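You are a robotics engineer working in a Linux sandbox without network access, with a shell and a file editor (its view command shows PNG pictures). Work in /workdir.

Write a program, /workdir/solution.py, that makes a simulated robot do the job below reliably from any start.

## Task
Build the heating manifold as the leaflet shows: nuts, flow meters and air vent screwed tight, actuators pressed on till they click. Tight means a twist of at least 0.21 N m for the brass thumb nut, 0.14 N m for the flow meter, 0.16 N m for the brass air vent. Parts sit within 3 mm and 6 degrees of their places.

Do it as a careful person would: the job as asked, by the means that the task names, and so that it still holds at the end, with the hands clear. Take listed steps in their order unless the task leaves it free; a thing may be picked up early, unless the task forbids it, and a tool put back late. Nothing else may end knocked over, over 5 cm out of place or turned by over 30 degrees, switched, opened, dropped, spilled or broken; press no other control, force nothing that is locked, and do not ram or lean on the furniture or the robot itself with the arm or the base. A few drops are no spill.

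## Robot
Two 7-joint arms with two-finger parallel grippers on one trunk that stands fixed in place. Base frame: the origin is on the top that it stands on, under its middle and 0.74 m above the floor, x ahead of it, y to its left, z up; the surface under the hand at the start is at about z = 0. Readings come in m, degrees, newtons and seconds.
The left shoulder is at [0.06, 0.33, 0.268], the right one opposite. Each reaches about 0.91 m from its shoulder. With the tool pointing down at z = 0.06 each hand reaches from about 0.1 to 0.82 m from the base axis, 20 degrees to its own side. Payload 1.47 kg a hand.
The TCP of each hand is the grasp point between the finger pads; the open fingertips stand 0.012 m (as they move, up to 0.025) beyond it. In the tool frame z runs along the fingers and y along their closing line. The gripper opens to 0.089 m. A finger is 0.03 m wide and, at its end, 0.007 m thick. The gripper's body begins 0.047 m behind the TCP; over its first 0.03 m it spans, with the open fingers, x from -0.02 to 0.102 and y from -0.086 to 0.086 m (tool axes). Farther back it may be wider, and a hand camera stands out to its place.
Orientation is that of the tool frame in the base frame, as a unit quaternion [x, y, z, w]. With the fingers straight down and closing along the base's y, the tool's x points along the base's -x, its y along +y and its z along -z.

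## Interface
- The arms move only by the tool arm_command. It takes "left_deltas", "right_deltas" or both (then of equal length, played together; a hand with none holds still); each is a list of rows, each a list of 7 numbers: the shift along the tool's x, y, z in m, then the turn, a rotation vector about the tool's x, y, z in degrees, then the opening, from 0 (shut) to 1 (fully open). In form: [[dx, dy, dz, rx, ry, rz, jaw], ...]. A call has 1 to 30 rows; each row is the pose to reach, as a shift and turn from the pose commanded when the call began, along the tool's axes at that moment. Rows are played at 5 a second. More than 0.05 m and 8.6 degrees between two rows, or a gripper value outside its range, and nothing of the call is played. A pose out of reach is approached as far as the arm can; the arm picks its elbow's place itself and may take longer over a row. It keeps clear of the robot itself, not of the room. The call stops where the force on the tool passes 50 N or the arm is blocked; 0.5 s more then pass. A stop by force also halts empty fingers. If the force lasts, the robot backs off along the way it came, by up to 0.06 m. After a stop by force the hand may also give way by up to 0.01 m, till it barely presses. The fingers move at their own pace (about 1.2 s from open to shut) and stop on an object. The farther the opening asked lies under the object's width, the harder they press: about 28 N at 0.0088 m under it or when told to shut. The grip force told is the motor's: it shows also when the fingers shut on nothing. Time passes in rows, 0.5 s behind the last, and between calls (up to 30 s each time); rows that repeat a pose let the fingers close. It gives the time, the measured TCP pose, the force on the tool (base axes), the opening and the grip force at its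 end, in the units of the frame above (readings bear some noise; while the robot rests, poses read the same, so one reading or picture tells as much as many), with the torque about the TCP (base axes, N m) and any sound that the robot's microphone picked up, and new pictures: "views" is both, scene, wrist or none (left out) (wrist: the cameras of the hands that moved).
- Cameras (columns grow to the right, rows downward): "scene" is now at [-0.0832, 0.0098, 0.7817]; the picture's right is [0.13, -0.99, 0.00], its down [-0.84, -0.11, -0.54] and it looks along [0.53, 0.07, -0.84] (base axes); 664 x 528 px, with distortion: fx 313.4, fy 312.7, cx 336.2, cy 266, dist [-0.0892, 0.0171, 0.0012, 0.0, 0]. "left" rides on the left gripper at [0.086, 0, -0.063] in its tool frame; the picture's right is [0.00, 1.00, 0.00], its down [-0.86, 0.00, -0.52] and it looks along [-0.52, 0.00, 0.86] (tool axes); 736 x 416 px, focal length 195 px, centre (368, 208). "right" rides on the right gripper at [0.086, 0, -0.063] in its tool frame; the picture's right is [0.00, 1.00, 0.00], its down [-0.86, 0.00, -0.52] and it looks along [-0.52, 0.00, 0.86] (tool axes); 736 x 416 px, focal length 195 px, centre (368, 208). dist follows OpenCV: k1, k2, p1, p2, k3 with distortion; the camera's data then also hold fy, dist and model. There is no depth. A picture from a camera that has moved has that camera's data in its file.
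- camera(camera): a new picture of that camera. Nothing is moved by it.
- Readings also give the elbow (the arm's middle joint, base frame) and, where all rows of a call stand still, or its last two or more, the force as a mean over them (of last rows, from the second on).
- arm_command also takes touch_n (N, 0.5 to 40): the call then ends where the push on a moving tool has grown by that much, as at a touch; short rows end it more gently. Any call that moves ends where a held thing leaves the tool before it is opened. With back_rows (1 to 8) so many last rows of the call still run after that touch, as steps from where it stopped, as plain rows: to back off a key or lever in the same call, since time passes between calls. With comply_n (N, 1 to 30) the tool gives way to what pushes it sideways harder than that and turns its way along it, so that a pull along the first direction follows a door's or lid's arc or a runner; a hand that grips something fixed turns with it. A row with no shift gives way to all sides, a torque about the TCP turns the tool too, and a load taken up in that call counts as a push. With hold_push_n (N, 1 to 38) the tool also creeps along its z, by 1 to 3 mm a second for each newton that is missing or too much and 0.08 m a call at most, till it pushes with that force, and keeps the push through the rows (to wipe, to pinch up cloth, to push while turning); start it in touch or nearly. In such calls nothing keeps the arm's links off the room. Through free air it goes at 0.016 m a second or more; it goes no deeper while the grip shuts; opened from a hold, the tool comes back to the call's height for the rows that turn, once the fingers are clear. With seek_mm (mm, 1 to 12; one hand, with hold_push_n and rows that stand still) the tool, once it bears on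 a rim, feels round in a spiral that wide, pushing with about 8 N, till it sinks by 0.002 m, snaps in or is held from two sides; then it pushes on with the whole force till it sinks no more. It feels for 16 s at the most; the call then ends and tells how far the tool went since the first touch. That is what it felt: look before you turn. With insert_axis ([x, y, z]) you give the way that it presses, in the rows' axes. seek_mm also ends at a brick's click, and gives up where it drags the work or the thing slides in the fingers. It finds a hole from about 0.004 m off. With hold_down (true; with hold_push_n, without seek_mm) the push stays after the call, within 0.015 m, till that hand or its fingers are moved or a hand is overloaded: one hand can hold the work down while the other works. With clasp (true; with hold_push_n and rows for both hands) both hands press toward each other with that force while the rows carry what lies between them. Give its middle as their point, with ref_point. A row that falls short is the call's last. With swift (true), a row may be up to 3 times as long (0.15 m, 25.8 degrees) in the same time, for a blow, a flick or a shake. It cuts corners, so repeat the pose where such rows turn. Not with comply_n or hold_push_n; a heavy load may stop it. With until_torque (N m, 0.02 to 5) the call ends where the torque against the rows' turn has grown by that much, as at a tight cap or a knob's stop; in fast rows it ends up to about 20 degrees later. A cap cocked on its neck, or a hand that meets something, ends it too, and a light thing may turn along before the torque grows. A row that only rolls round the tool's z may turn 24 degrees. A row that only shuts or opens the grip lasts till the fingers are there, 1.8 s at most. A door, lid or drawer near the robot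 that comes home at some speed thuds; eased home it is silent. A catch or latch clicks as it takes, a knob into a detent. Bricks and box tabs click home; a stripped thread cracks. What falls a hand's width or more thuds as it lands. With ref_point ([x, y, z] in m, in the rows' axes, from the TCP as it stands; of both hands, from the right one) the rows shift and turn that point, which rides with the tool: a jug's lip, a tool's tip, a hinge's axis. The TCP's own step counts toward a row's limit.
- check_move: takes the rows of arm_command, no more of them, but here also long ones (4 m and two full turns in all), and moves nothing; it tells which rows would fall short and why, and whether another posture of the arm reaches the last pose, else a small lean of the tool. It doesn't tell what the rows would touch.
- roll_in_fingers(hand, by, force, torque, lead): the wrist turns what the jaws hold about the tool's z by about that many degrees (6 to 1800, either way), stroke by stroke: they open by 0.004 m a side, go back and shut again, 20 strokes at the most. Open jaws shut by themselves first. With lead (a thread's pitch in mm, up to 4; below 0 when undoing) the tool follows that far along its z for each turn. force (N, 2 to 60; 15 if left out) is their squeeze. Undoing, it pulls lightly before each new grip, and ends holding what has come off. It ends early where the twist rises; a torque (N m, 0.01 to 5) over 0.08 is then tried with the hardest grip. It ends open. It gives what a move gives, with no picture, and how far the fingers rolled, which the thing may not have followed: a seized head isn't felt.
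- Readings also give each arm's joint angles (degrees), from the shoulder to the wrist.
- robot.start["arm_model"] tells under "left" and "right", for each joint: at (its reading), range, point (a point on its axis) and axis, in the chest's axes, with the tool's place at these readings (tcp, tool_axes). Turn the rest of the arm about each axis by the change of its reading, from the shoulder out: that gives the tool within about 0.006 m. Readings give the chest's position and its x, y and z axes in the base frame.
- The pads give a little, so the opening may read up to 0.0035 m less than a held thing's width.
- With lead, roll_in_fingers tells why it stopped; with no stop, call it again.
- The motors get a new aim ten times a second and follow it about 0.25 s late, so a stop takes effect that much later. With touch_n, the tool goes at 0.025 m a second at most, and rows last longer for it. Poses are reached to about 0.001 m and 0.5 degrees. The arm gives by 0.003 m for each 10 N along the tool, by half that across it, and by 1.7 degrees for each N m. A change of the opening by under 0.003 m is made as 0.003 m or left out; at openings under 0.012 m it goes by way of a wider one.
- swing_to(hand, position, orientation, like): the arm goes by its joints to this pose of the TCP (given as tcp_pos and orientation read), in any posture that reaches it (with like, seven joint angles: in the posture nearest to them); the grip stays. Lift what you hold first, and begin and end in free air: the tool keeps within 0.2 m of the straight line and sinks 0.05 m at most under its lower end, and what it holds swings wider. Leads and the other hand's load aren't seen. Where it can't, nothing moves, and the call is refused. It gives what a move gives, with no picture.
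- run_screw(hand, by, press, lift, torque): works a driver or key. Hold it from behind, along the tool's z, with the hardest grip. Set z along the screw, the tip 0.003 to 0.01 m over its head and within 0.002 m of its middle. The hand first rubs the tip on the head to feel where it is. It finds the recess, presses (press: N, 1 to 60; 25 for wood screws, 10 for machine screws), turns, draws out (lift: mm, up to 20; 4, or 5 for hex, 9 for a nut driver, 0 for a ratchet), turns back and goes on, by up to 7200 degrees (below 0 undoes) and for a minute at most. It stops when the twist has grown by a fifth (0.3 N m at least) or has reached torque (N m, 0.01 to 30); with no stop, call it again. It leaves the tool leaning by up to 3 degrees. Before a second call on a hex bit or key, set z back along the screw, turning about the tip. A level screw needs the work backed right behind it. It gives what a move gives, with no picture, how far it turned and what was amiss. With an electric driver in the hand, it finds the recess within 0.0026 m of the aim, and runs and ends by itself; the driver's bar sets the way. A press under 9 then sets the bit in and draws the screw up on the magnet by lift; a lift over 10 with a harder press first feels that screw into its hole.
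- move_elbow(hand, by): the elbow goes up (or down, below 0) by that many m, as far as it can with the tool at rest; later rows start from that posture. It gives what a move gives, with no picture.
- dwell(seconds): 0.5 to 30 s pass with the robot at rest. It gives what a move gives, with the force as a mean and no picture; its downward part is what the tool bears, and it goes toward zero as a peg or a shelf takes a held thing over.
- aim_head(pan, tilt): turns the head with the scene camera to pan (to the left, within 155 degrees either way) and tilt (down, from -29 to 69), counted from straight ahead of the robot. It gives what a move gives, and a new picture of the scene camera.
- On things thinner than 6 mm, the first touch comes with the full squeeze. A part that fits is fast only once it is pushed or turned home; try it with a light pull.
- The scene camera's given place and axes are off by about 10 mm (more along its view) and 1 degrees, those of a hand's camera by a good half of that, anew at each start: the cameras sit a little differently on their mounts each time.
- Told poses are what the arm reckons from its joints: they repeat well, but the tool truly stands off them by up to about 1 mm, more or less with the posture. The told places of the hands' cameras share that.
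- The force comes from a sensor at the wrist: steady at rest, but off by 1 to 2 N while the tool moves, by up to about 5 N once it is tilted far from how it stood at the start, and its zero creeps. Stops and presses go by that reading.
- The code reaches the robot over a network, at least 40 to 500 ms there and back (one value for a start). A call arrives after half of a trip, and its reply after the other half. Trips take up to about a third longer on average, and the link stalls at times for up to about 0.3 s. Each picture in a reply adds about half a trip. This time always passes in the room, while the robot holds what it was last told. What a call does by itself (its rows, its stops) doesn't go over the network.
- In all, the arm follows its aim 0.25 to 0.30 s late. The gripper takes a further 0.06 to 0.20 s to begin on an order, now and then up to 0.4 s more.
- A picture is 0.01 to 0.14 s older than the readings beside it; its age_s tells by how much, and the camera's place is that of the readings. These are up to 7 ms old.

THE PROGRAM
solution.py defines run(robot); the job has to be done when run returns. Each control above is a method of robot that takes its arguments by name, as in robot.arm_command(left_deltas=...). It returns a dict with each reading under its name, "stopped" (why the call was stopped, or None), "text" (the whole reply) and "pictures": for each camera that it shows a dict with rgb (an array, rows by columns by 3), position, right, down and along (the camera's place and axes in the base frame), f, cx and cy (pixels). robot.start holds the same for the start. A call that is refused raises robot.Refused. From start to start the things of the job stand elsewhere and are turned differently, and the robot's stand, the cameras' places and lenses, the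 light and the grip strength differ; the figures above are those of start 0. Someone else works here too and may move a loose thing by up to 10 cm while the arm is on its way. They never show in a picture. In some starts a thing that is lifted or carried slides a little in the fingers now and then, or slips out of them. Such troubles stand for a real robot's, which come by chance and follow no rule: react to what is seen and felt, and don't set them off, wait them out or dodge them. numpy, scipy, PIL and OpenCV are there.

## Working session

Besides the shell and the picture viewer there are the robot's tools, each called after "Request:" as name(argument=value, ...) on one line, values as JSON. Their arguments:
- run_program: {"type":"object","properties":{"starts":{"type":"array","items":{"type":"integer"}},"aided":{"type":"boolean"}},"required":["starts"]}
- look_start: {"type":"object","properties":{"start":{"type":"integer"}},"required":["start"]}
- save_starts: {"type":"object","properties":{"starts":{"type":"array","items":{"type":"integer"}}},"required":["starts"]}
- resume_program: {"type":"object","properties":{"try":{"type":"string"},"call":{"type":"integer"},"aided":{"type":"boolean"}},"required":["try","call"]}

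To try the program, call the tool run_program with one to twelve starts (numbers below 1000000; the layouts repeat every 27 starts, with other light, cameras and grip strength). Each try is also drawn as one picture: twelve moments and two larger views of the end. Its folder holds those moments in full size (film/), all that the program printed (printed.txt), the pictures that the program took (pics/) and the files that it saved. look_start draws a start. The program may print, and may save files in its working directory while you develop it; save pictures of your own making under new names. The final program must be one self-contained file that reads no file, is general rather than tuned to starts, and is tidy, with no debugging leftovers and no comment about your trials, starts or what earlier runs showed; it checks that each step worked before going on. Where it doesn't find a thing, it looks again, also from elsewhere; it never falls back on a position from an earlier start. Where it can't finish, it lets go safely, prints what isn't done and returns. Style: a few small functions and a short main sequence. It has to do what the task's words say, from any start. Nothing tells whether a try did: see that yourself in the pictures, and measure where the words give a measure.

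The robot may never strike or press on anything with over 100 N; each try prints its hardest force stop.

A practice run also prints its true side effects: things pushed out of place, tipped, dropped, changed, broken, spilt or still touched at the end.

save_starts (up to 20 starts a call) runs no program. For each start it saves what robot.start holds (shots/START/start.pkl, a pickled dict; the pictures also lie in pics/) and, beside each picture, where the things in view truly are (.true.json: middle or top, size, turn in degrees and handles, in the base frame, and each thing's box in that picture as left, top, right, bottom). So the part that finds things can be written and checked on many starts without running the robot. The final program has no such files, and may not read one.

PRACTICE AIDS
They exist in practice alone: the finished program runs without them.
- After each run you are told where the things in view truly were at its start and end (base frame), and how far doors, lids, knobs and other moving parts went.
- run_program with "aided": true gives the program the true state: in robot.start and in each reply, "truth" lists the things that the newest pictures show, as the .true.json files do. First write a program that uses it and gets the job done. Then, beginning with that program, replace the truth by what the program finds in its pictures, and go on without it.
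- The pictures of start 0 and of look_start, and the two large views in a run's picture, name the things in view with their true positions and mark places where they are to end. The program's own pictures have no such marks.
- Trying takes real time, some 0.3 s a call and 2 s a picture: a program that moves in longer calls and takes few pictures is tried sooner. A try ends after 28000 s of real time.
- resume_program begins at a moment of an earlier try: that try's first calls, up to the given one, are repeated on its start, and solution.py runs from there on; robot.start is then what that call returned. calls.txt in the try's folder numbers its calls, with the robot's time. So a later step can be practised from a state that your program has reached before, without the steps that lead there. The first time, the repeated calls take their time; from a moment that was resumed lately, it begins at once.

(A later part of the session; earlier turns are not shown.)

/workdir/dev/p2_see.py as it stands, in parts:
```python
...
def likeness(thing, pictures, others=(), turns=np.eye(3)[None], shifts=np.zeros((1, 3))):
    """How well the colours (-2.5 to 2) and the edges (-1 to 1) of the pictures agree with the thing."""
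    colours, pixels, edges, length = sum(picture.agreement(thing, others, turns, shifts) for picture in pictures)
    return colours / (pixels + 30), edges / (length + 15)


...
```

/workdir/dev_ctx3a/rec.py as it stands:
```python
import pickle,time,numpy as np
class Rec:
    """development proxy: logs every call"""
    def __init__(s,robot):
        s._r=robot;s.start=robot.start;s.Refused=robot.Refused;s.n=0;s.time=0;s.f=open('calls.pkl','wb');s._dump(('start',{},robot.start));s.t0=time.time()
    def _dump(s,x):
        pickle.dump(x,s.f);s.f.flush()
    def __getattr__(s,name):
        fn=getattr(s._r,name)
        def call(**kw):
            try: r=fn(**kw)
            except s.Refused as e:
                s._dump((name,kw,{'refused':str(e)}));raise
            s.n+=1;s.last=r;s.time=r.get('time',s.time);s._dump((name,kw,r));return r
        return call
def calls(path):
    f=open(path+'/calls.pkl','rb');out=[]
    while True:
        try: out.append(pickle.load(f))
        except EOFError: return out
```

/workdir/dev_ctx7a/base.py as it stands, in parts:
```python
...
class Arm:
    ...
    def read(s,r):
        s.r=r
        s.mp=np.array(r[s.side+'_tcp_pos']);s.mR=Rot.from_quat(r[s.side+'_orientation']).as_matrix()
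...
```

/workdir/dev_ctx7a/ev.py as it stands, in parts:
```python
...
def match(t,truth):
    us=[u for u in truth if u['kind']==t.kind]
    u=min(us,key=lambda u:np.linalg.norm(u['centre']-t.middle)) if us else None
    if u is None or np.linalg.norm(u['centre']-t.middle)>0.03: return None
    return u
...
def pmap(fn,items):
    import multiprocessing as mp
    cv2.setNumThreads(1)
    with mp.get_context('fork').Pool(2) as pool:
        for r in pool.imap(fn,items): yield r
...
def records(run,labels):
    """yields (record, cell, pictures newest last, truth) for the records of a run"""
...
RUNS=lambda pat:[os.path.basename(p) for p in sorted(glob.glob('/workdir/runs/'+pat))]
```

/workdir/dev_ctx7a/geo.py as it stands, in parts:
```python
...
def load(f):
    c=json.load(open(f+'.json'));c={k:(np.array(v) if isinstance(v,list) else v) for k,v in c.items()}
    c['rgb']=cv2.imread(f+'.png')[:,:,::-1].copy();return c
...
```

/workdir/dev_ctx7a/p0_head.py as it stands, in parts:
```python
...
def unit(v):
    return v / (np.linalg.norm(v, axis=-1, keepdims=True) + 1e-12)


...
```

```bash
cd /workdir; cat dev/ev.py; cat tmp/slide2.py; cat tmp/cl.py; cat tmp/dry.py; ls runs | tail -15
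```

```text
"""offline evaluation helpers; exec'd on top of the built source"""
import sys,time,pickle,os;sys.path.insert(0,'/workdir/dev')
import build,ds,view
exec(build.source())
def seen(t): return '%s(%d,%d,%d|%d)'%(t.kind,*np.round(t.middle*1000),round(angle(t.pose.axis,Z)))
def record(*a): pass
def checkpoint(*a): pass
def setup(k,recal=False):
    d=ds.get(k);f='/workdir/tmp/cal_%d.pkl'%k
    if recal or not os.path.exists(f):
        out={}
        for side,a in(('left',0),('right',4)):
            m,b,miss=calibrate([Picture(p,FULL_OPEN,Pose()) for p in d['pics'][a:a+4]]);out[side]=(m.p,m.R,b.p,b.R,miss)
        pickle.dump(out,open(f,'wb'))
    c=pickle.load(open(f,'rb'));d['cal']=c
    d['pic']=lambda i:Picture(d['pics'][i],FULL_OPEN,Pose(*c[d['pics'][i]['side']][:2]))
    b0,b1=Pose(*c['left'][2:4]),Pose(*c['right'][2:4]);d['bench']=Bench(b0.nudged(b0.step_to(b1)/2))
    d['nsurvey']=20 if k!=5 else 20
    if d['looks']:
        d['nsurvey']=min(20,len(d['pics']))
    return d
def fake_cell(bench):
    c=Cell.__new__(Cell);c.bench=bench;c.arms=[];c.dropped=False;return c
def match(t,truth):
    us=[u for u in truth if u['kind']==t.kind]
    u=min(us,key=lambda u:np.linalg.norm(u['centre']-t.middle)) if us else None
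    if u is None or np.linalg.norm(u['centre']-t.middle)>0.03: return None
    return u
def errors(t,u):
    e=(t.middle-u['centre'])*1000;dt=angle(t.pose.axis,Z)-u['tilt'];dy=0
    if t.kind not in ROUND:
        dy=(np.degrees(np.arctan2(t.pose.R[1,0],t.pose.R[0,0]))-u['yaw']+180)%360-180
        if t.kind=='strap': dy=dy%180-90
    return e,dt,dy
def save_things(f,ts): pickle.dump([(t.kind,t.pose.p,t.pose.R) for t in ts],open(f,'wb'))
def load_things(f): return [Thing(k,Pose(p,R)) for k,p,R in pickle.load(open(f,'rb'))]
def pmap(fn,items):
    import multiprocessing as mp
    cv2.setNumThreads(1)
    with mp.get_context('fork').Pool(2) as pool:
        for r in pool.imap(fn,items): yield r
def layout(k):
    """start readings and the bench with the loose parts as the survey found them"""
    c=pickle.load(open('/workdir/tmp/cal_%d.pkl'%k,'rb'));b0,b1=Pose(*c['left'][2:4]),Pose(*c['right'][2:4]);b=Bench(b0.nudged(b0.step_to(b1)/2))
    b.loose=load_things('/workdir/tmp/found_%d.pkl'%k);st=pickle.load(open('/workdir/shots/%d/start.pkl'%k,'rb'));st.pop('pictures')
    return st,b
class Still:
    Refused=KeyError
    def __init__(s,start): s.start=start
    def dwell(s,**k): return dict(s.start,stopped=None)
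def draw_map(b,centre,half=0.15,extra=(),f='/workdir/tmp/a.png',S=3000):
    im=np.full((int(2*half*S),)*2+(3,),235,np.uint8)
    col=dict(steel=(150,150,150),brass=(40,160,200),red=(0,0,220),blue=(220,60,0),black=(20,20,20),white=(255,255,255),grey=(120,120,120),clear=(90,140,140),wood=(90,150,190),plate=(170,160,150))
    g=np.stack(np.meshgrid(np.arange(im.shape[0]),np.arange(im.shape[1]),indexing='ij'),-1)
    P=np.concatenate([centre[:2]+half-g/S,g[...,:1]*0],-1);im[b.ground(P)>.005]=(170,200,170)
    pts=[(p,col[l]) for t in [*b.others(),*extra] for p,l in zip(t.pose(t.shape.points),t.shape.looks) if p[2]<.12]
    for p,c in sorted(pts,key=lambda x:x[0][2]):
        v,u=((centre[:2]+half-p[:2])*S).astype(int);cv2.circle(im,(int(u),int(v)),5,c,-1)
    cv2.imwrite(f,im);return im
import harness,rec,glob,types
KINDS={v:k for k,v in harness.NAMES.items()}
def records(run,labels):
    """yields (record, cell, pictures newest last, truth) for the records of a run"""
    path='/workdir/runs/'+run;cs=rec.calls(path);f=open(path+'/records.pkl','rb')
    while True:
        try: r=pickle.load(f)
        except EOFError: return
        if r['label'] not in labels: continue
        c=Cell.__new__(Cell);c.arms=[types.SimpleNamespace(side=s) for s in('left','right')];harness.load(globals(),c,r)
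        idx=[i for i in range(max(1,r['index']-6),r['index']+1) if cs[i][0]=='camera'][-(1 if r['label']=='hold' else 2):];pics=[];truth=[]
        for i in idx:
            d=rec.picture(path,cs[i][2]);a=c.arms[d['side']=='right']
            w=next(x[2][d['side']+'_grip_width'] for x in cs[i::-1] if d['side']+'_grip_width' in x[2])
            pics.append(Picture(d,w,a.mount));truth+=[dict(t,kind=KINDS.get(t['name'],t['name'])) for t in cs[i][2].get('truth',[])]
        k,p,R=r['thing'];yield r,c,Thing(k,Pose(p,R)),pics,truth
RUNS=lambda pat:[os.path.basename(p) for p in sorted(glob.glob('/workdir/runs/'+pat))]
import pickle,numpy as np,collections
d=pickle.load(open('/workdir/tmp/slide.pkl','rb'));zs=np.arange(-4,21)
for wc,we in((1,0),(0,1),(1,1),(1,2),(1,4)):
    res=collections.defaultdict(list)
    for run,n,k,fits,tilt,e,col,edg in d:
        s=(wc*col+we*edg)[3].max(0)-0.002*np.abs(zs);res[k].append(zs[s.argmax()]-e[2])
    print(wc,we,' | '.join('%s %.1f %.1f %.0f'%(k[:6],np.median(v),np.percentile(np.abs(v),90),np.abs(v).max()) for k,v in res.items()))
for run,n,k,fits,tilt,e,col,edg in d:
    s=(col+2*edg)[3].max(0);z=zs[s.argmax()]
    if abs(e[2])>3.5 or abs(z-e[2])>3.5: print(run,n,k,fits,round(tilt),e.round(1),'est',z,'gain %.2f'%(s.max()-s[4]),'col %.2f %.2f'%(col[3,1,4],col[3,1,s.argmax()]))
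import sys;sys.path.insert(0,'/workdir/dev')
from rec import calls
import numpy as np
from scipy.spatial.transform import Rotation
run,a,b=sys.argv[1],int(sys.argv[2]),int(sys.argv[3])
cs=calls('/workdir/runs/'+run);off=int(sys.argv[4]) if len(sys.argv)>4 else 0;k=off-1
for n,kw,r in cs:
    k+='refused' not in r
    if not a<=k<=b or n in('dwell','start'): continue
    side='left' if ('left_deltas' in kw or kw.get('hand')=='left') else 'right'
    kk=' '.join('%s=%s'%(x[:7],len(v) if 'deltas' in x else np.round(v,2).tolist() if isinstance(v,list) else v) for x,v in kw.items())
    if 'text' in r and 'time' in r and n!='camera':
        R=Rotation.from_quat(r[side+'_orientation']).as_matrix()
        print(k,n[:4],kk,np.round(np.array(r[side+'_tcp_pos'])*1000,1).tolist(),'tilt%.0f'%np.degrees(np.arccos(min(1,-R[2,2]))),'F',r[side+'_ft_force'],'w%.1f'%(1000*r[side+'_grip_width']),'j',np.round(r[side+'_joint angles']).astype(int).tolist(),r['text'].split('head pan')[-1].split(']',1)[1].replace('\n',' ').replace('the force on the tool changed by as much as was asked; the commanded pose now lies on the row\'s line, as far along as the tool got','touch')[:260])
    else: print(k,n[:4],kk,r.get('refused',''))
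"""kinematic dry run of the whole job: paths, reach and collisions"""
exec(open('/workdir/dev/ev.py').read())
import traceback,types
LOG=[];CELL=[None];VERB='-v' in sys.argv
def stack(): return [f.name for f in traceback.extract_stack() if f.filename=='<string>' and f.name not in('ask','call','play','follow','<lambda>','persist','run','fill','<module>','pmap','travel','go','move')]
def log(*w):
    s=' '.join(map(str,w))
    if not LOG or LOG[-1][:40]!=s[:40]: LOG.append(s)
class Stub:
    class Refused(Exception): pass
    def __init__(s,start):
        s.start=start;s.t=0;s.k={d:Kinematics(start,d) for d in('left','right')};s.q={d:np.array(start[d+'_joint angles'],float) for d in s.k}
        s.pose={d:Pose(start[d+'_tcp_pos'],Rotation.from_quat(start[d+'_orientation']).as_matrix()) for d in s.k};s.w={d:FULL_OPEN for d in s.k};s.block={d:0 for d in s.k};s.heard='';s.n=0
    def reply(s,stopped=None,**k):
        r=dict(stopped=stopped,text='head pan'+' '*200,heard=s.heard,**k);s.heard='';s.n+=1;s.t+=.7
        for d in s.k: r.update({d+'_tcp_pos':s.pose[d].p,d+'_orientation':Rotation.from_matrix(s.pose[d].R).as_quat(),d+'_joint angles':s.q[d],d+'_ft_force':np.zeros(3),d+'_grip_width':s.w[d]})
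        return r
    def dwell(s,seconds): s.t+=seconds;return s.reply()
    def roll_in_fingers(s,hand,by,**k): s.t+=by*.04;s.w[hand]=s.w[hand]+0;return s.reply('torque',**{'fingers rolled':by/2})
    def move_elbow(s,hand,by): log('ELBOW',hand,s.q[hand].round());s.q[hand]=min(s.k[hand].postures(s.pose[hand]) or [s.q[hand]],key=lambda q:abs(q[6]-s.q[hand][6])+abs(q[2]));return s.reply()
    def swing_to(s,hand,position,orientation,like):
        log('SWING',hand,stack()[-2:],s.q[hand].round(),np.round(like));s.pose[hand]=Pose(position,Rotation.from_quat(orientation).as_matrix());s.q[hand]=np.array(like);return s.reply()
    def arm_command(s,left_deltas=None,right_deltas=None,**o):
        d='left' if left_deltas else 'right';p0=last=s.pose[d];names=stack()
        if 'hold_push_n' in o and 'seek_mm' not in o: s.heard='snap'
        for row in left_deltas or right_deltas:
            p=p0.nudged(np.r_[row[:3],np.radians(row[3:6])]);st=last.step_to(p);last=p;s.t+=.2
            if np.linalg.norm(st[:3])>.05 or np.degrees(np.linalg.norm(st[3:]))>8.6: log('ROW TOO LONG',names[-2:],st.round(3));raise s.Refused('long')
            global MARGINS,KEEP_OFF
            m,ko=MARGINS,KEEP_OFF;MARGINS=0*m+.5;KEEP_OFF=ko-np.array([0,0,0,1,1,1])*.012
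            q=s.k[d].solve(p,s.q[d]);ok=clear_of_robot(p);MARGINS,KEEP_OFF=m,ko
            if q is None or not ok: log('SHORT','ik' if q is None else 'keepoff',d,names[-2:],(p.p*1000).round(),'tilt %.0f'%angle(p.axis,-Z),s.q[d].round());continue
            if np.abs(q-s.q[d]).max()>50: log('JUMP',d,names[-2:],s.q[d].round(),q.round())
            s.q[d],s.pose[d]=q,p;want=row[6]*FULL_OPEN
            if want>s.block[d]: s.block[d]=0
            w=max(want,s.block[d]);s.w[d]=w if 'grip' in names else s.w[d]+np.clip(w-s.w[d],-.015,.015)
            if 'grip' not in names: s.collide(d,names)
        return s.reply()
    def collide(s,d,names):
        c=CELL[0]
        if not c or not c.bench: return
        arm=c.arms[d=='right'];o=c.other(arm);hand=hand_for(s.pose[d],round(s.w[d]/2,3)*2,0);movers=[hand]
        if arm.held and names[-1] not in('poke','feel','take','slide_on'): movers.append(arm.held.at(s.pose[d]@arm.held.pose))
        others=[t for t in c.bench.others() if t.kind!='robot' or True]+[hand_for(s.pose[o.side],round(s.w[o.side]/2,3)*2,0)]+([o.held.at(s.pose[o.side]@o.held.pose)] if o.held else [])
        for m in movers:
            if c.bench.headroom(m)<(0 if m is hand else -.003) and 'lay_down' not in names: log('GROUND',m.kind,names[-2:],round(c.bench.headroom(m)*1000,1))
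            for t in others:
                if np.linalg.norm(t.middle-m.middle)<t.shape.reach+m.shape.reach and not('click_on' in names and t.kind=='actuator'):
                    g=gap_between(m,t.corners)
                    if g<-.0015: log('HIT',m.kind,t.kind,names[-2:],d,round(g*1000,1),(s.pose[d].p*1000).round(),seen(t))
def note(*w):
    if w[0] in('TROUBLE','laid down','push','STUCK') or VERB and w[0] in('take',): log(*w,*([f.name for f in traceback.extract_tb(w[1].__traceback__)][2:] if w[0]=='TROUBLE' else []))
def restore(cell): CELL[0]=cell;return False
remaining=lambda s:s
Cell.check_hold=lambda *a:None
def tail(arm): return ''
Arm.look=lambda s:types.SimpleNamespace(tool=s.pose,told=Pose(),explain=lambda t:None)
likeness=lambda *a,**k:(np.ones(1),np.ones(1))
fit=settle=lambda t,*a,**k:t
Cell.refresh=Cell.track=lambda *a:None
_close,_feel=Cell.close_on,Arm.feel
def close_on(s,arm,thing,grasp):
    g=arm.grip
    def grip(o): arm.robot.block[arm.side]=grasp.width;g(o)
    arm.grip=grip
    try: _close(s,arm,thing,grasp)
    finally: del arm.grip
Cell.close_on=close_on
def feel(s,goal,force,step=.004):
    n=stack()[-1]
    if n=='push' and force==10:
        t=min(CELL[0].bench.loose,key=lambda t:np.linalg.norm(t.middle-s.pose.p));t.pose=t.pose.shifted((goal.p-s.pose.p)*.75);t.pose=at_rest(t,CELL[0].bench.ground).pose
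    return _feel(s,goal.shifted(Z*{'poke':.006+.005*(force==3),'lay_down':.008,'click_on':.008}.get(n,0)),force,step)
Arm.feel=feel
def one(k):
    global rough_base,calibrate
    st,b=layout(k);LOG.clear();loose=b.loose;CELL[0]=None;t0=time.process_time()
    rough_base=lambda p:b.base;calibrate=lambda ps:(Pose(),b.origin,0.1)
    def search(s,*a): s.bench.loose=[t for t in loose]
    Cell.search=search
    r=Stub(st);import io
    with contextlib.redirect_stdout(io.StringIO()) as f:
        try: run(r)
        except Exception: log(traceback.format_exc()[-600:])
    return '\n  '.join(['L%d cpu %.0f sim %.0f calls %d %s'%(k,time.process_time()-t0,r.t,r.n,f.getvalue().strip()[:90])]+[l[:200] for l in LOG[:60 if VERB else 5]])
for r in pmap(one,[int(a) for a in sys.argv[1:] if a!='-v'] or range(27)): print(r,flush=True)
023_start153
023_start156
023_start158
024_start137
024_start139
024_start142
024_start143
024_start144
024_start145
024_start146
024_start149
024_start151
024_start154
024_start155
024_start157
```

```bash
cd /workdir; grep -n "" runs/024_start139/notes.txt | awk -F'[][ ]' '$2>=630 && $2<=670' | cut -c1-260; python3 tmp/cl.py 024_start139 644 660 | cut -c1-330
```

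```text
192:[633 1869s] hold actuator(270,-1,172|45){-0.5,0.1,1.8|0} 1.55 0.472 41
193:[637 1876s] hold actuator(313,3,134|0){-0.2,-1.0,1.9|1} 1.63 0.413 41
194:[637 1876s] track [0.15,0.08] -0.19 base [358.6,2.5] [0.25,0.27] [1.14,0.29] [1.77,0.43]
195:[639 1880s] poke [4.5,-2.1] 8.24 [4.6,-2.4] [-0.3,0.1,-0.4]
196:[641 1883s] poke [0.0,0.0] -0.259 [0.67,-0.52] [-1.6,-1.3,4.9]
197:[647 1890s] track [-0.35,-1.21] 0.0617 base [358.3,1.3] [-0.03,0.36] [1.09,0.27] [1.8,0.4]
198:[647 1890s] inspect actuator(314,2,105|0){0.5,-0.1,2.6|0} [-0.9,0.3,-3.1] [-0.0,-0.0,-0.0] [1.67,0.57]
199:[650 1899s] press 10 [313.6,0.2,157.4] [-1.5,1.7,9.4] [0.73,-0.95,-0.0] 
200:[651 1901s] press 14 [313.7,0.5,157.3] [-1.5,1.3,13.6] [0.82,-0.6,-0.0] 
201:[652 1904s] press 18 [313.9,-0.5,157.0] [0.9,-0.5,0.7] [0.67,-1.32,-0.0]  | heard: snap | stops so far: 1, the hardest at 50 N | stopped in row 6 (left hand): the force on the tool passed i
202:[653 1905s] === step 15
203:[660 1921s] take actuator(261,-427,30|90) right tilt 12 cost 111 fits 0 spare 16
204:[666 1932s] hold actuator(261,-436,96|90) 1.69 0.406 41
644 arm_ left_de=5 [262.7, -84.4, 206.7] tilt0 F [-0.1, -0.3, -0.6] w88.9 j [40, 0, 24, 121, 0, 59, 124] 
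645 came camera=left 
646 arm_ left_de=4 [313.8, 3.4, 207.5] tilt0 F [0.0, -0.3, -0.5] w88.9 j [35, -10, 17, 130, 3, 59, 110] 
647 came camera=left 
648 arm_ left_de=3 [313.3, 1.2, 208.4] tilt0 F [-0.2, -0.2, -0.6] w14.4 j [35, -9, 17, 130, 3, 59, 110] 
649 arm_ left_de=21 touch_n=5 [313.1, 0.9, 158.0] tilt0 F [0.2, -0.4, 0.7] w14.4 j [35, -5, 18, 135, 2, 50, 111]  stopped in row 20 (left hand): touch
650 arm_ left_de=6 hold_pu=10 [313.6, 0.2, 157.4] tilt0 F [-1.5, 1.7, 9.4] w14.8 j [35, -5, 18, 135, 2, 50, 112] 
651 arm_ left_de=6 hold_pu=14 [313.7, 0.5, 157.3] tilt0 F [-1.5, 1.3, 13.6] w14.8 j [35, -5, 18, 135, 2, 50, 111] 
652 arm_ left_de=6 hold_pu=18 [313.9, -0.5, 157.0] tilt1 F [0.9, -0.5, 0.7] w14.8 j [35, -5, 18, 135, 2, 49, 111]  heard: snap stops so far: 1, the hardest at 50 N stopped in row 6 (left hand): the force on the tool passed its limit at 50 N (the readings are from after the stop); the commanded pose is now the measured one
653 arm_ left_de=5 [313.6, -0.2, 196.5] tilt1 F [0.0, -0.2, -0.6] w15.1 j [34, -9, 18, 132, 3, 56, 110]  stops so far: 1, the hardest at 50 N
654 arm_ left_de=22 [299.7, 551.2, 297.4] tilt0 F [-0.1, -0.3, -0.5] w15.1 j [26, -52, -47, 130, -34, 91, -7]  stops so far: 1, the hardest at 50 N
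655 arm_ left_de=5 [159.4, 550.1, 299.2] tilt0 F [-0.1, -0.3, -0.4] w15.1 j [8, -73, -37, 140, -37, 106, -16]  stops so far: 1, the hardest at 50 N
656 arm_ right_d=24 [301.4, -326.8, 130.2] tilt0 F [-0.7, 1.7, -1.0] w88.9 j [-6, -42, 8, 168, 6, 53, 92]  stops so far: 1, the hardest at 50 N
657 arm_ right_d=2 [274.4, -327.0, 130.0] tilt0 F [-0.4, 2.0, -0.8] w88.9 j [-6, -51, 7, 173, 7, 58, 92]  stops so far: 1, the hardest at 50 N
658 came camera=right 
659 arm_ right_d=4 [262.3, -426.1, 129.9] tilt0 F [-0.5, 2.1, -0.7] w88.9 j [-21, -47, -6, 171, -5, 56, 74]  stops so far: 1, the hardest at 50 N
660 came camera=right 
```

```bash
cd /workdir; for r in runs/024_*; do echo -n "$r: "; grep "press" $r/notes.txt | grep "snap" | awk '{printf "%s ",$4}'; echo; done; grep -n "TROUBLE" runs/024_*/notes.txt | cut -c1-170; awk -F'[][ ]' '$2>=445 && $2<=475' runs/024_start154/notes.txt | cut -c1-260
```

```text
runs/024_start137: 26 34 18 
runs/024_start139: 26 18 18 
runs/024_start142: 22 26 30 
runs/024_start143: 26 18 14 
runs/024_start144: 26 18 26 
runs/024_start145: 22 26 18 
runs/024_start146: 26 18 18 
runs/024_start149: 22 22 14 
runs/024_start151: 18 18 30 
runs/024_start154: 26 26 26 
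runs/024_start155: 18 18 30 
runs/024_start157: 22 22 22 
runs/024_start139/notes.txt:63:[209 589s] TROUBLE the fingers did not close on the nut
runs/024_start144/notes.txt:122:[408 1410s] TROUBLE the fingers did not close on the collar
runs/024_start149/notes.txt:38:[160 352s] TROUBLE the strap slipped
runs/024_start149/notes.txt:56:[234 500s] TROUBLE the nut slipped
runs/024_start149/notes.txt:174:[617 1931s] TROUBLE the actuator slipped
runs/024_start149/notes.txt:193:[692 2091s] TROUBLE the actuator slipped
runs/024_start151/notes.txt:7:[69 189s] TROUBLE the red bar slipped
runs/024_start151/notes.txt:19:[109 263s] TROUBLE the fingers did not close on the red bar
runs/024_start151/notes.txt:23:[124 297s] TROUBLE the fingers did not close on the red bar
runs/024_start151/notes.txt:27:[139 325s] TROUBLE the fingers did not close on the red bar
runs/024_start151/notes.txt:32:[190 476s] TROUBLE the fingers did not close on the red bar
runs/024_start151/notes.txt:36:[205 505s] TROUBLE the fingers did not close on the red bar
runs/024_start151/notes.txt:52:[260 614s] TROUBLE the blue bar does not sit on its seat
runs/024_start151/notes.txt:76:[326 721s] TROUBLE the fingers did not close on the strap
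runs/024_start151/notes.txt:124:[465 1313s] TROUBLE the meter slipped
runs/024_start154/notes.txt:143:[458 1493s] TROUBLE the fingers did not close on the collar
runs/024_start155/notes.txt:35:[142 319s] TROUBLE the fingers did not close on the strap
runs/024_start155/notes.txt:39:[162 352s] TROUBLE there is no room for the left hand
[445 1471s] poke [0.0,0.0] -1.2 [0.13,0.18] [0.4,-0.4,-0.1]
[451 1478s] track [0.0,-0.14] -0.0898 base [409.0,-1.3] [0.35,0.53] [1.33,0.47] [1.83,0.45]
[451 1478s] inspect collar(454,50,101|0){-0.7,-0.7,1.4|0} [-0.71,0.06,-1.36] [-0.0,-0.0,0.0] [1.95,0.6]
[451 1478s] === step 10
[456 1486s] gone red thermometer(485,-304,26|0){7.1,-20.1,0.6|90} [-1.23,-0.02]
[456 1486s] take collar(543,-346,16|0){0.1,-0.1,0.4|0} right tilt 0 cost 0 fits 1 spare 16
[458 1493s] short 15.2 width 46.4 30.6
[458 1493s] TROUBLE the fingers did not close on the collar
[466 1502s] === step 10
[470 1508s] take collar(544,-346,16|0){-0.7,-0.1,0.2|0} right tilt 0 cost 0 fits 1 spare 16
```

```bash
cd /workdir; cat tmp/show.py; python3 tmp/cl.py 024_start154 452 472 | cut -c1-250; grep -n "thermometer" runs/024_start154/notes.txt | cut -c1-600 | head; python3 tmp/show.py 024_start154 454 456 464 466
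```

```text
"""show.py RUN idx... : tiles pictures of a run (by call number) to tmp/show.png"""
import sys;sys.path.insert(0,'/workdir/dev')
from rec import calls
import cv2,numpy as np,glob
run=sys.argv[1];want=[int(a) for a in sys.argv[2:]]
cs=calls('/workdir/runs/'+run);k=-1;ims=[]
for n,kw,r in cs:
    k+='refused' not in r
    if k in want and r.get('pictures'):
        for cam,p in r['pictures'].items():
            im=cv2.imread('/workdir/runs/'+run+'/'+p['rgb']);cv2.putText(im,'%d %s'%(k,cam),(5,20),0,0.7,(0,255,255),2);ims.append(im)
while len(ims)%2: ims.append(ims[0]*0)
cv2.imwrite('/workdir/tmp/show.png',np.vstack([np.hstack(ims[i:i+2]) for i in range(0,len(ims),2)]))
452 arm_ right_d=13 [483.7, -426.9, 181.3] tilt0 F [0.7, -0.2, -1.0] w88.3 j [-6, -3, -7, 129, -1, 55, -66] 
453 arm_ right_d=3 [484.0, -426.6, 115.7] tilt0 F [0.6, 0.0, -0.9] w88.3 j [-6, 3, -7, 134, 0, 43, -66] 
454 came camera=right 
455 arm_ right_d=4 [544.0, -345.7, 115.6] tilt0 F [0.4, -0.4, -1.0] w88.3 j [0, 11, -2, 123, 0, 46, -56] 
456 came camera=right 
457 arm_ right_d=2 [543.3, -345.6, 90.7] tilt0 F [0.9, -0.1, -0.8] w46.4 j [0, 14, -2, 124, 1, 42, -53] 
458 arm_ right_d=15 touch_n=7 [546.8, -345.0, 50.4] tilt0 F [0.8, -0.3, -0.9] w46.4 j [0, 19, -1, 125, 1, 36, -54]  stopped in row 13 (right hand): touch
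461 arm_ right_d=1 [546.6, -344.9, 50.3] tilt0 F [0.9, -0.1, -1.0] w58.3 j [0, 19, -1, 125, 1, 36, -54] 
462 arm_ right_d=3 [545.7, -344.8, 90.6] tilt0 F [0.5, -0.3, -1.1] w58.3 j [0, 14, -1, 124, 1, 42, -53] 
463 arm_ right_d=5 [475.7, -415.8, 127.2] tilt0 F [0.4, 0.0, -0.7] w88.3 j [-6, 0, -6, 135, 0, 45, -57] 
464 came camera=right 
465 arm_ right_d=4 [547.7, -344.4, 127.0] tilt0 F [0.5, -0.3, -1.1] w88.3 j [0, 11, -1, 121, 0, 48, -47] 
466 came camera=right 
467 arm_ right_d=5 [446.4, -370.6, 115.2] tilt0 F [0.7, -0.1, -1.0] w88.3 j [-2, -5, -4, 143, -1, 42, -20] 
468 came camera=right 
469 arm_ right_d=4 [543.8, -345.8, 115.3] tilt0 F [0.5, -0.3, -0.8] w88.3 j [0, 11, -2, 123, 1, 46, -17] 
470 came camera=right 
471 arm_ right_d=2 [542.9, -346.4, 90.1] tilt0 F [0.6, 0.0, -0.8] w46.7 j [1, 14, -3, 124, 1, 42, -13] 
472 arm_ right_d=15 touch_n=7 [543.4, -346.0, 36.2] tilt0 F [0.3, -0.2, -1.0] w46.7 j [0, 20, -2, 126, 2, 34, -13] 
3:[56 147s] found blue bar(340,248,50|0){0.3,0.1,-0.3|0} red bar(320,383,46|0){0.4,0.3,0.8|0} strap(202,-216,11|4){0.5,0.8,1.7|3} strap(241,34,12|6){0.6,0.9,0.8|-3} actuator(325,-403,29|90) actuator(274,-255,30|90){0.7,0.6,0.4|0} actuator(354,-187,30|90) blue thermometer(528,-440,15|0){-0.0,-0.1,0.6|0} vent(293,-30,24|90){0.2,0.9,0.9|0} red thermometer(485,-304,26|0){-0.9,-0.1,0.6|4} collar(544,-346,15|0){-0.7,0.4,0.5|0} nut(405,319,16|0){0.6,0.2,0.0|0} collar(371,-301,15|0){-0.8,0.3,0.5|0} collar(455,-440,11|22){-0.6,0.3,1.0|1} nut(222,-112,16|0){-1.3,0.6,0.0|0} meter(198,-357,14|108){-0.8,1.
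140:[456 1486s] gone red thermometer(485,-304,26|0){7.1,-20.1,0.6|90} [-1.23,-0.02]
236:[746 2137s] take blue thermometer(528,-440,15|0){-0.4,-0.0,0.9|0} right tilt 0 cost 0 fits 1 spare 16
237:[752 2148s] hold blue thermometer(529,-440,83|0){-0.5,0.2,-0.1|0} 1.54 0.549 35.6
238:[756 2155s] hold blue thermometer(364,-129,133|0){-0.6,-0.5,0.4|0} 1.47 0.507 35.6 SLID [0.0,-0.0,1.0] 0.344
244:[768 2173s] inspect blue thermometer(364,-128,94|0){-0.2,-0.1,-0.0|0} [-0.11,-0.59,-0.45] [0.0,-0.0,0.0] [1.95,0.67]
246:[778 2195s] take red thermometer(491,-323,25|94){0.6,-0.4,1.7|-4} right tilt 28 cost 259 fits 0 spare 16
247:[784 2208s] hold red thermometer(488,-303,89|93){1.0,-0.5,1.5|-3} 1.11 0.276 35.6 SLID [-1.7,-0.0,3.6] 0.48
248:[794 2232s] hold red thermometer(271,-5,130|59){-0.6,-2.3,4.7|-3} 1.54 0.283 35.6
249:[794 2232s] pass red thermometer(271,-5,130|59){-0.8,-2.2,5.0|-3} -> red thermometer(270,-6,135|55){-0.2,-0.9,-0.1|1} [1.52,0.48]
```

View /workdir/tmp/show.png

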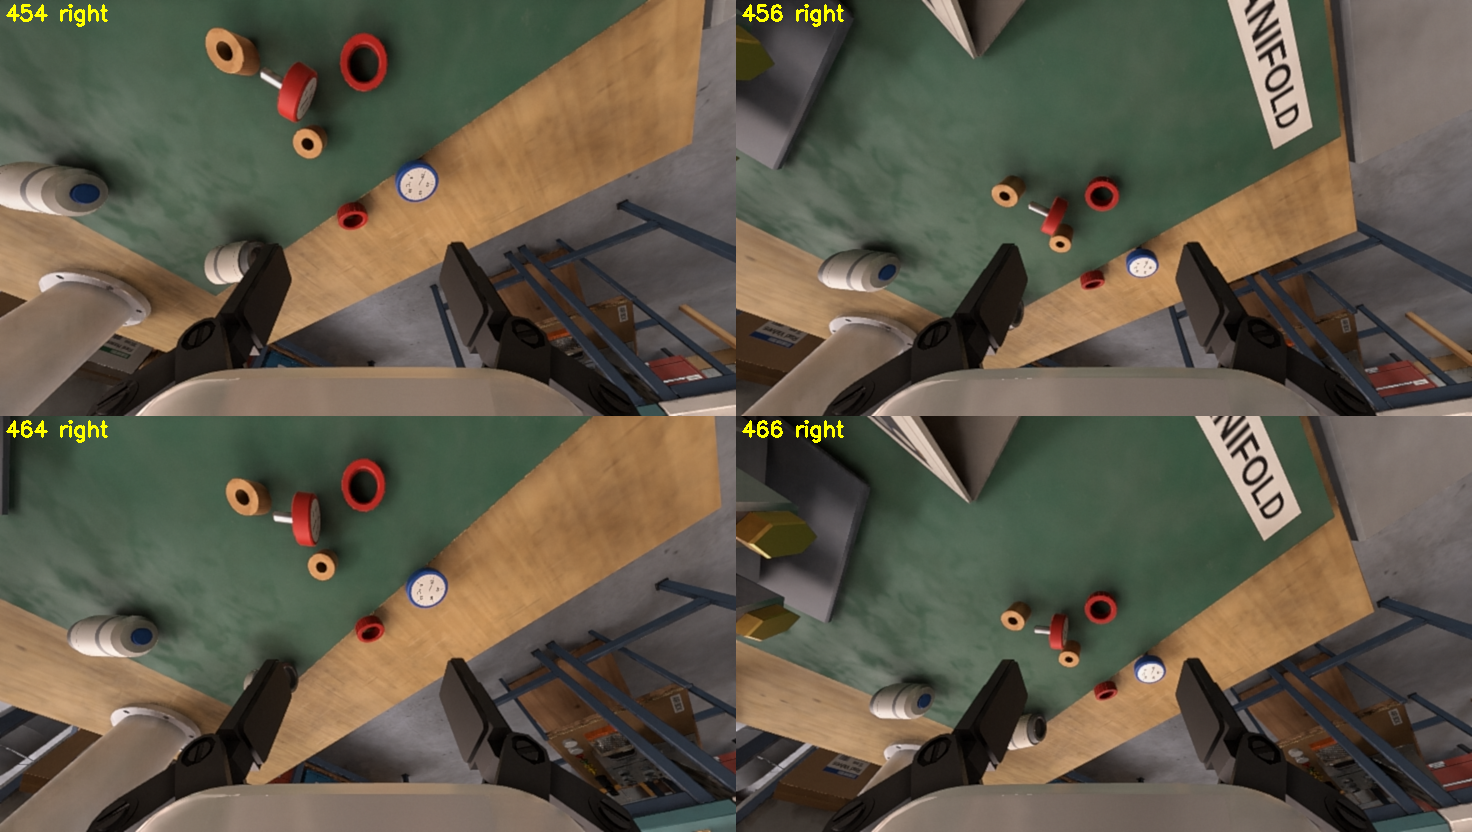

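```bash
cd /workdir; cat > tmp/slide3.py <<'E'
exec(open('/workdir/dev/ev.py').read())
def one(run):
    out=[]
    for r,c,t,pics,truth in records(run,['hold']):
        u=match(t,truth)
        if u is None: continue
        pic=pics[0];down=unit(-pic.tool.R[2]*[1,0,1])
        ways=(Z,unit(Z+down),down)
        slides=np.array([w*b*MM for w in ways for b in range(19)])
        col,edg=likeness(t,[pic],[],np.eye(3)[None],slides@pic.tool.R.T)
        out.append((run[-3:],r['n'],t.kind,(u['centre']-t.middle)@pic.tool.R*1000,slides*1000,col,edg))
    return out
res=[x for o in pmap(one,RUNS('02[34]_*')) for x in o]
pickle.dump(res,open('/workdir/tmp/slide3.pkl','wb'));print(len(res))
E
export OMP_NUM_THREADS=1 OPENBLAS_NUM_THREADS=1; time python3 tmp/slide3.py
cat > tmp/slide4.py <<'E'
import pickle,numpy as np
d=pickle.load(open('/workdir/tmp/slide3.pkl','rb'))
for run,n,k,e,sl,col,edg in d:
    s=col+2*edg;L=np.linalg.norm(sl,axis=1);b=s.argmax();base=s[L<3.1].max()
    if s[b]-s[0]>0.3 and L[b]>3.1 or np.linalg.norm(e[[0,2]])>3.8: print(run,n,k,'true',e.round(1),'est',sl[b].round(1),'gain0 %.2f gain3 %.2f'%(s[b]-s[0],s[b]-base))
E
python3 tmp/slide4.py
```

```text
961
135 83 blue bar true [-1.3  0.3 12.9] est [ 0.  0. 12.] gain0 1.28 gain3 1.12
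135 115 blue bar true [-3.2 -0.1  4.2] est [0. 0. 3.] gain0 0.54 gain3 0.00
136 267 meter true [ 3.6  0.6 -1.7] est [0. 0. 0.] gain0 0.00 gain3 0.00
140 299 meter true [4.9 0.5 9.2] est [ 0.  0. 14.] gain0 1.30 gain3 0.86
140 399 meter true [1.3 0.3 0.6] est [0. 0. 4.] gain0 0.39 gain3 0.02
141 321 meter true [ 1.7  1.1 -4.2] est [0. 0. 0.] gain0 0.00 gain3 0.00
147 363 meter true [ 0.5  0.  -4.9] est [0. 0. 0.] gain0 0.00 gain3 0.00
147 381 meter true [ 0.8  0.7 -4.2] est [0. 0. 0.] gain0 0.00 gain3 0.00
147 409 meter true [ 0.7 -0.1 -3.8] est [0. 0. 0.] gain0 0.00 gain3 0.00
147 497 meter true [ 0.   0.3 -5.1] est [0.1 0.  2. ] gain0 0.00 gain3 0.00
147 764 meter true [-1.2 -0.6  3. ] est [0.1 0.  4. ] gain0 0.60 gain3 0.28
148 123 strap true [-2.8 -1.1  3.1] est [-0.1  0.   3. ] gain0 0.26 gain3 0.00
148 125 strap true [-2.8 -1.   4.9] est [-0.  0.  5.] gain0 0.54 gain3 0.10
148 667 actuator true [-1.3  0.1  2.6] est [-0. -0.  4.] gain0 1.27 gain3 0.40
152 61 red bar true [ 3.7  1.2 -2. ] est [0. 0. 0.] gain0 0.00 gain3 0.00
152 63 red bar true [ 3.7  0.7 -1.9] est [0. 0. 0.] gain0 0.00 gain3 0.00
153 80 blue bar true [-1.4 -0.5 10.1] est [-0. -0. 14.] gain0 1.29 gain3 1.22
153 82 blue bar true [-2.8 -0.6 11. ] est [-0.  0. 13.] gain0 1.23 gain3 1.23
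153 112 blue bar true [-2.4  0.6  4.9] est [0. 0. 5.] gain0 0.65 gain3 0.19
153 114 blue bar true [-1.1 -1.1  4. ] est [0. 0. 4.] gain0 0.73 gain3 0.17
156 452 meter true [-0.9 -0.1  5.2] est [0.1 0.  6. ] gain0 1.09 gain3 0.60
137 129 strap true [-2.1  0.5  3.6] est [0. 0. 3.] gain0 0.28 gain3 0.00
137 147 strap true [ 2.7 -0.  -4.4] est [0. 0. 0.] gain0 0.00 gain3 0.00
137 150 strap true [ 2.3  0.3 -4.6] est [0. 0. 0.] gain0 0.00 gain3 0.00
142 68 blue bar true [-2.9 -0.9 -6. ] est [-0.1  0.   2. ] gain0 0.10 gain3 0.00
142 72 blue bar true [-2.2  0.2 -5.1] est [0. 0. 2.] gain0 0.04 gain3 0.00
142 300 meter true [-0.1 -0.8  5.4] est [0. 0. 6.] gain0 0.60 gain3 0.32
143 67 blue bar true [-0.9 -0.1 -3.8] est [0. 0. 0.] gain0 0.00 gain3 0.00
143 71 blue bar true [-1.5 -0.2 -3.6] est [0. 0. 0.] gain0 0.00 gain3 0.00
143 532 vent true [ 0.3 -0.3  1.3] est [0. 0. 5.] gain0 0.66 gain3 0.16
144 125 strap true [-0.1  0.1  3.9] est [0. 0. 5.] gain0 0.20 gain3 0.14
144 129 strap true [-0.2  0.1  4. ] est [0. 0. 4.] gain0 0.04 gain3 0.04
144 147 strap true [-2.2  1.1  3.5] est [-0.2  0.   2. ] gain0 0.08 gain3 0.00
144 151 strap true [-1.6  0.3  3.6] est [0. 0. 2.] gain0 0.09 gain3 0.00
144 642 actuator true [-0.3  0.4  0.1] est [0. 0. 4.] gain0 0.58 gain3 0.04
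149 87 blue bar true [-0.9 -1.3 -3.8] est [0. 0. 0.] gain0 0.00 gain3 0.00
149 106 red bar true [-1.2 -0.5  7.6] est [-0.  0.  8.] gain0 1.12 gain3 0.62
149 137 strap true [-1.9 -0.7  3. ] est [0. 0. 5.] gain0 0.45 gain3 0.12
151 344 strap true [-2.6 -0.   3.8] est [-0. -0.  1.] gain0 0.09 gain3 0.00
151 353 strap true [-1.4  0.4 -4.6] est [0. 0. 4.] gain0 0.05 gain3 0.02
151 361 strap true [-0.3  0.6 -4.6] est [0. 0. 4.] gain0 0.16 gain3 0.00
151 704 collar true [-1.   0.2 -3.9] est [0. 0. 0.] gain0 0.00 gain3 0.00
151 709 collar true [-0.8 -0.3 -3.9] est [0. 0. 0.] gain0 0.00 gain3 0.00
154 336 meter true [ 0.7  0.4 -0.2] est [-0.  0. 18.] gain0 0.30 gain3 0.04
154 351 meter true [-5.7  0.8 -8. ] est [0. 0. 0.] gain0 0.00 gain3 0.00
154 784 red thermometer true [ 1.6 -0.  -1. ] est [-1.7 -0.   3.6] gain0 0.48 gain3 0.00
157 299 meter true [ 2.7 -0.2 -6.7] est [ 1.6 -0.   2.5] gain0 0.12 gain3 0.00
real	0m29.621s
user	0m57.040s
sys	0m0.664s
```

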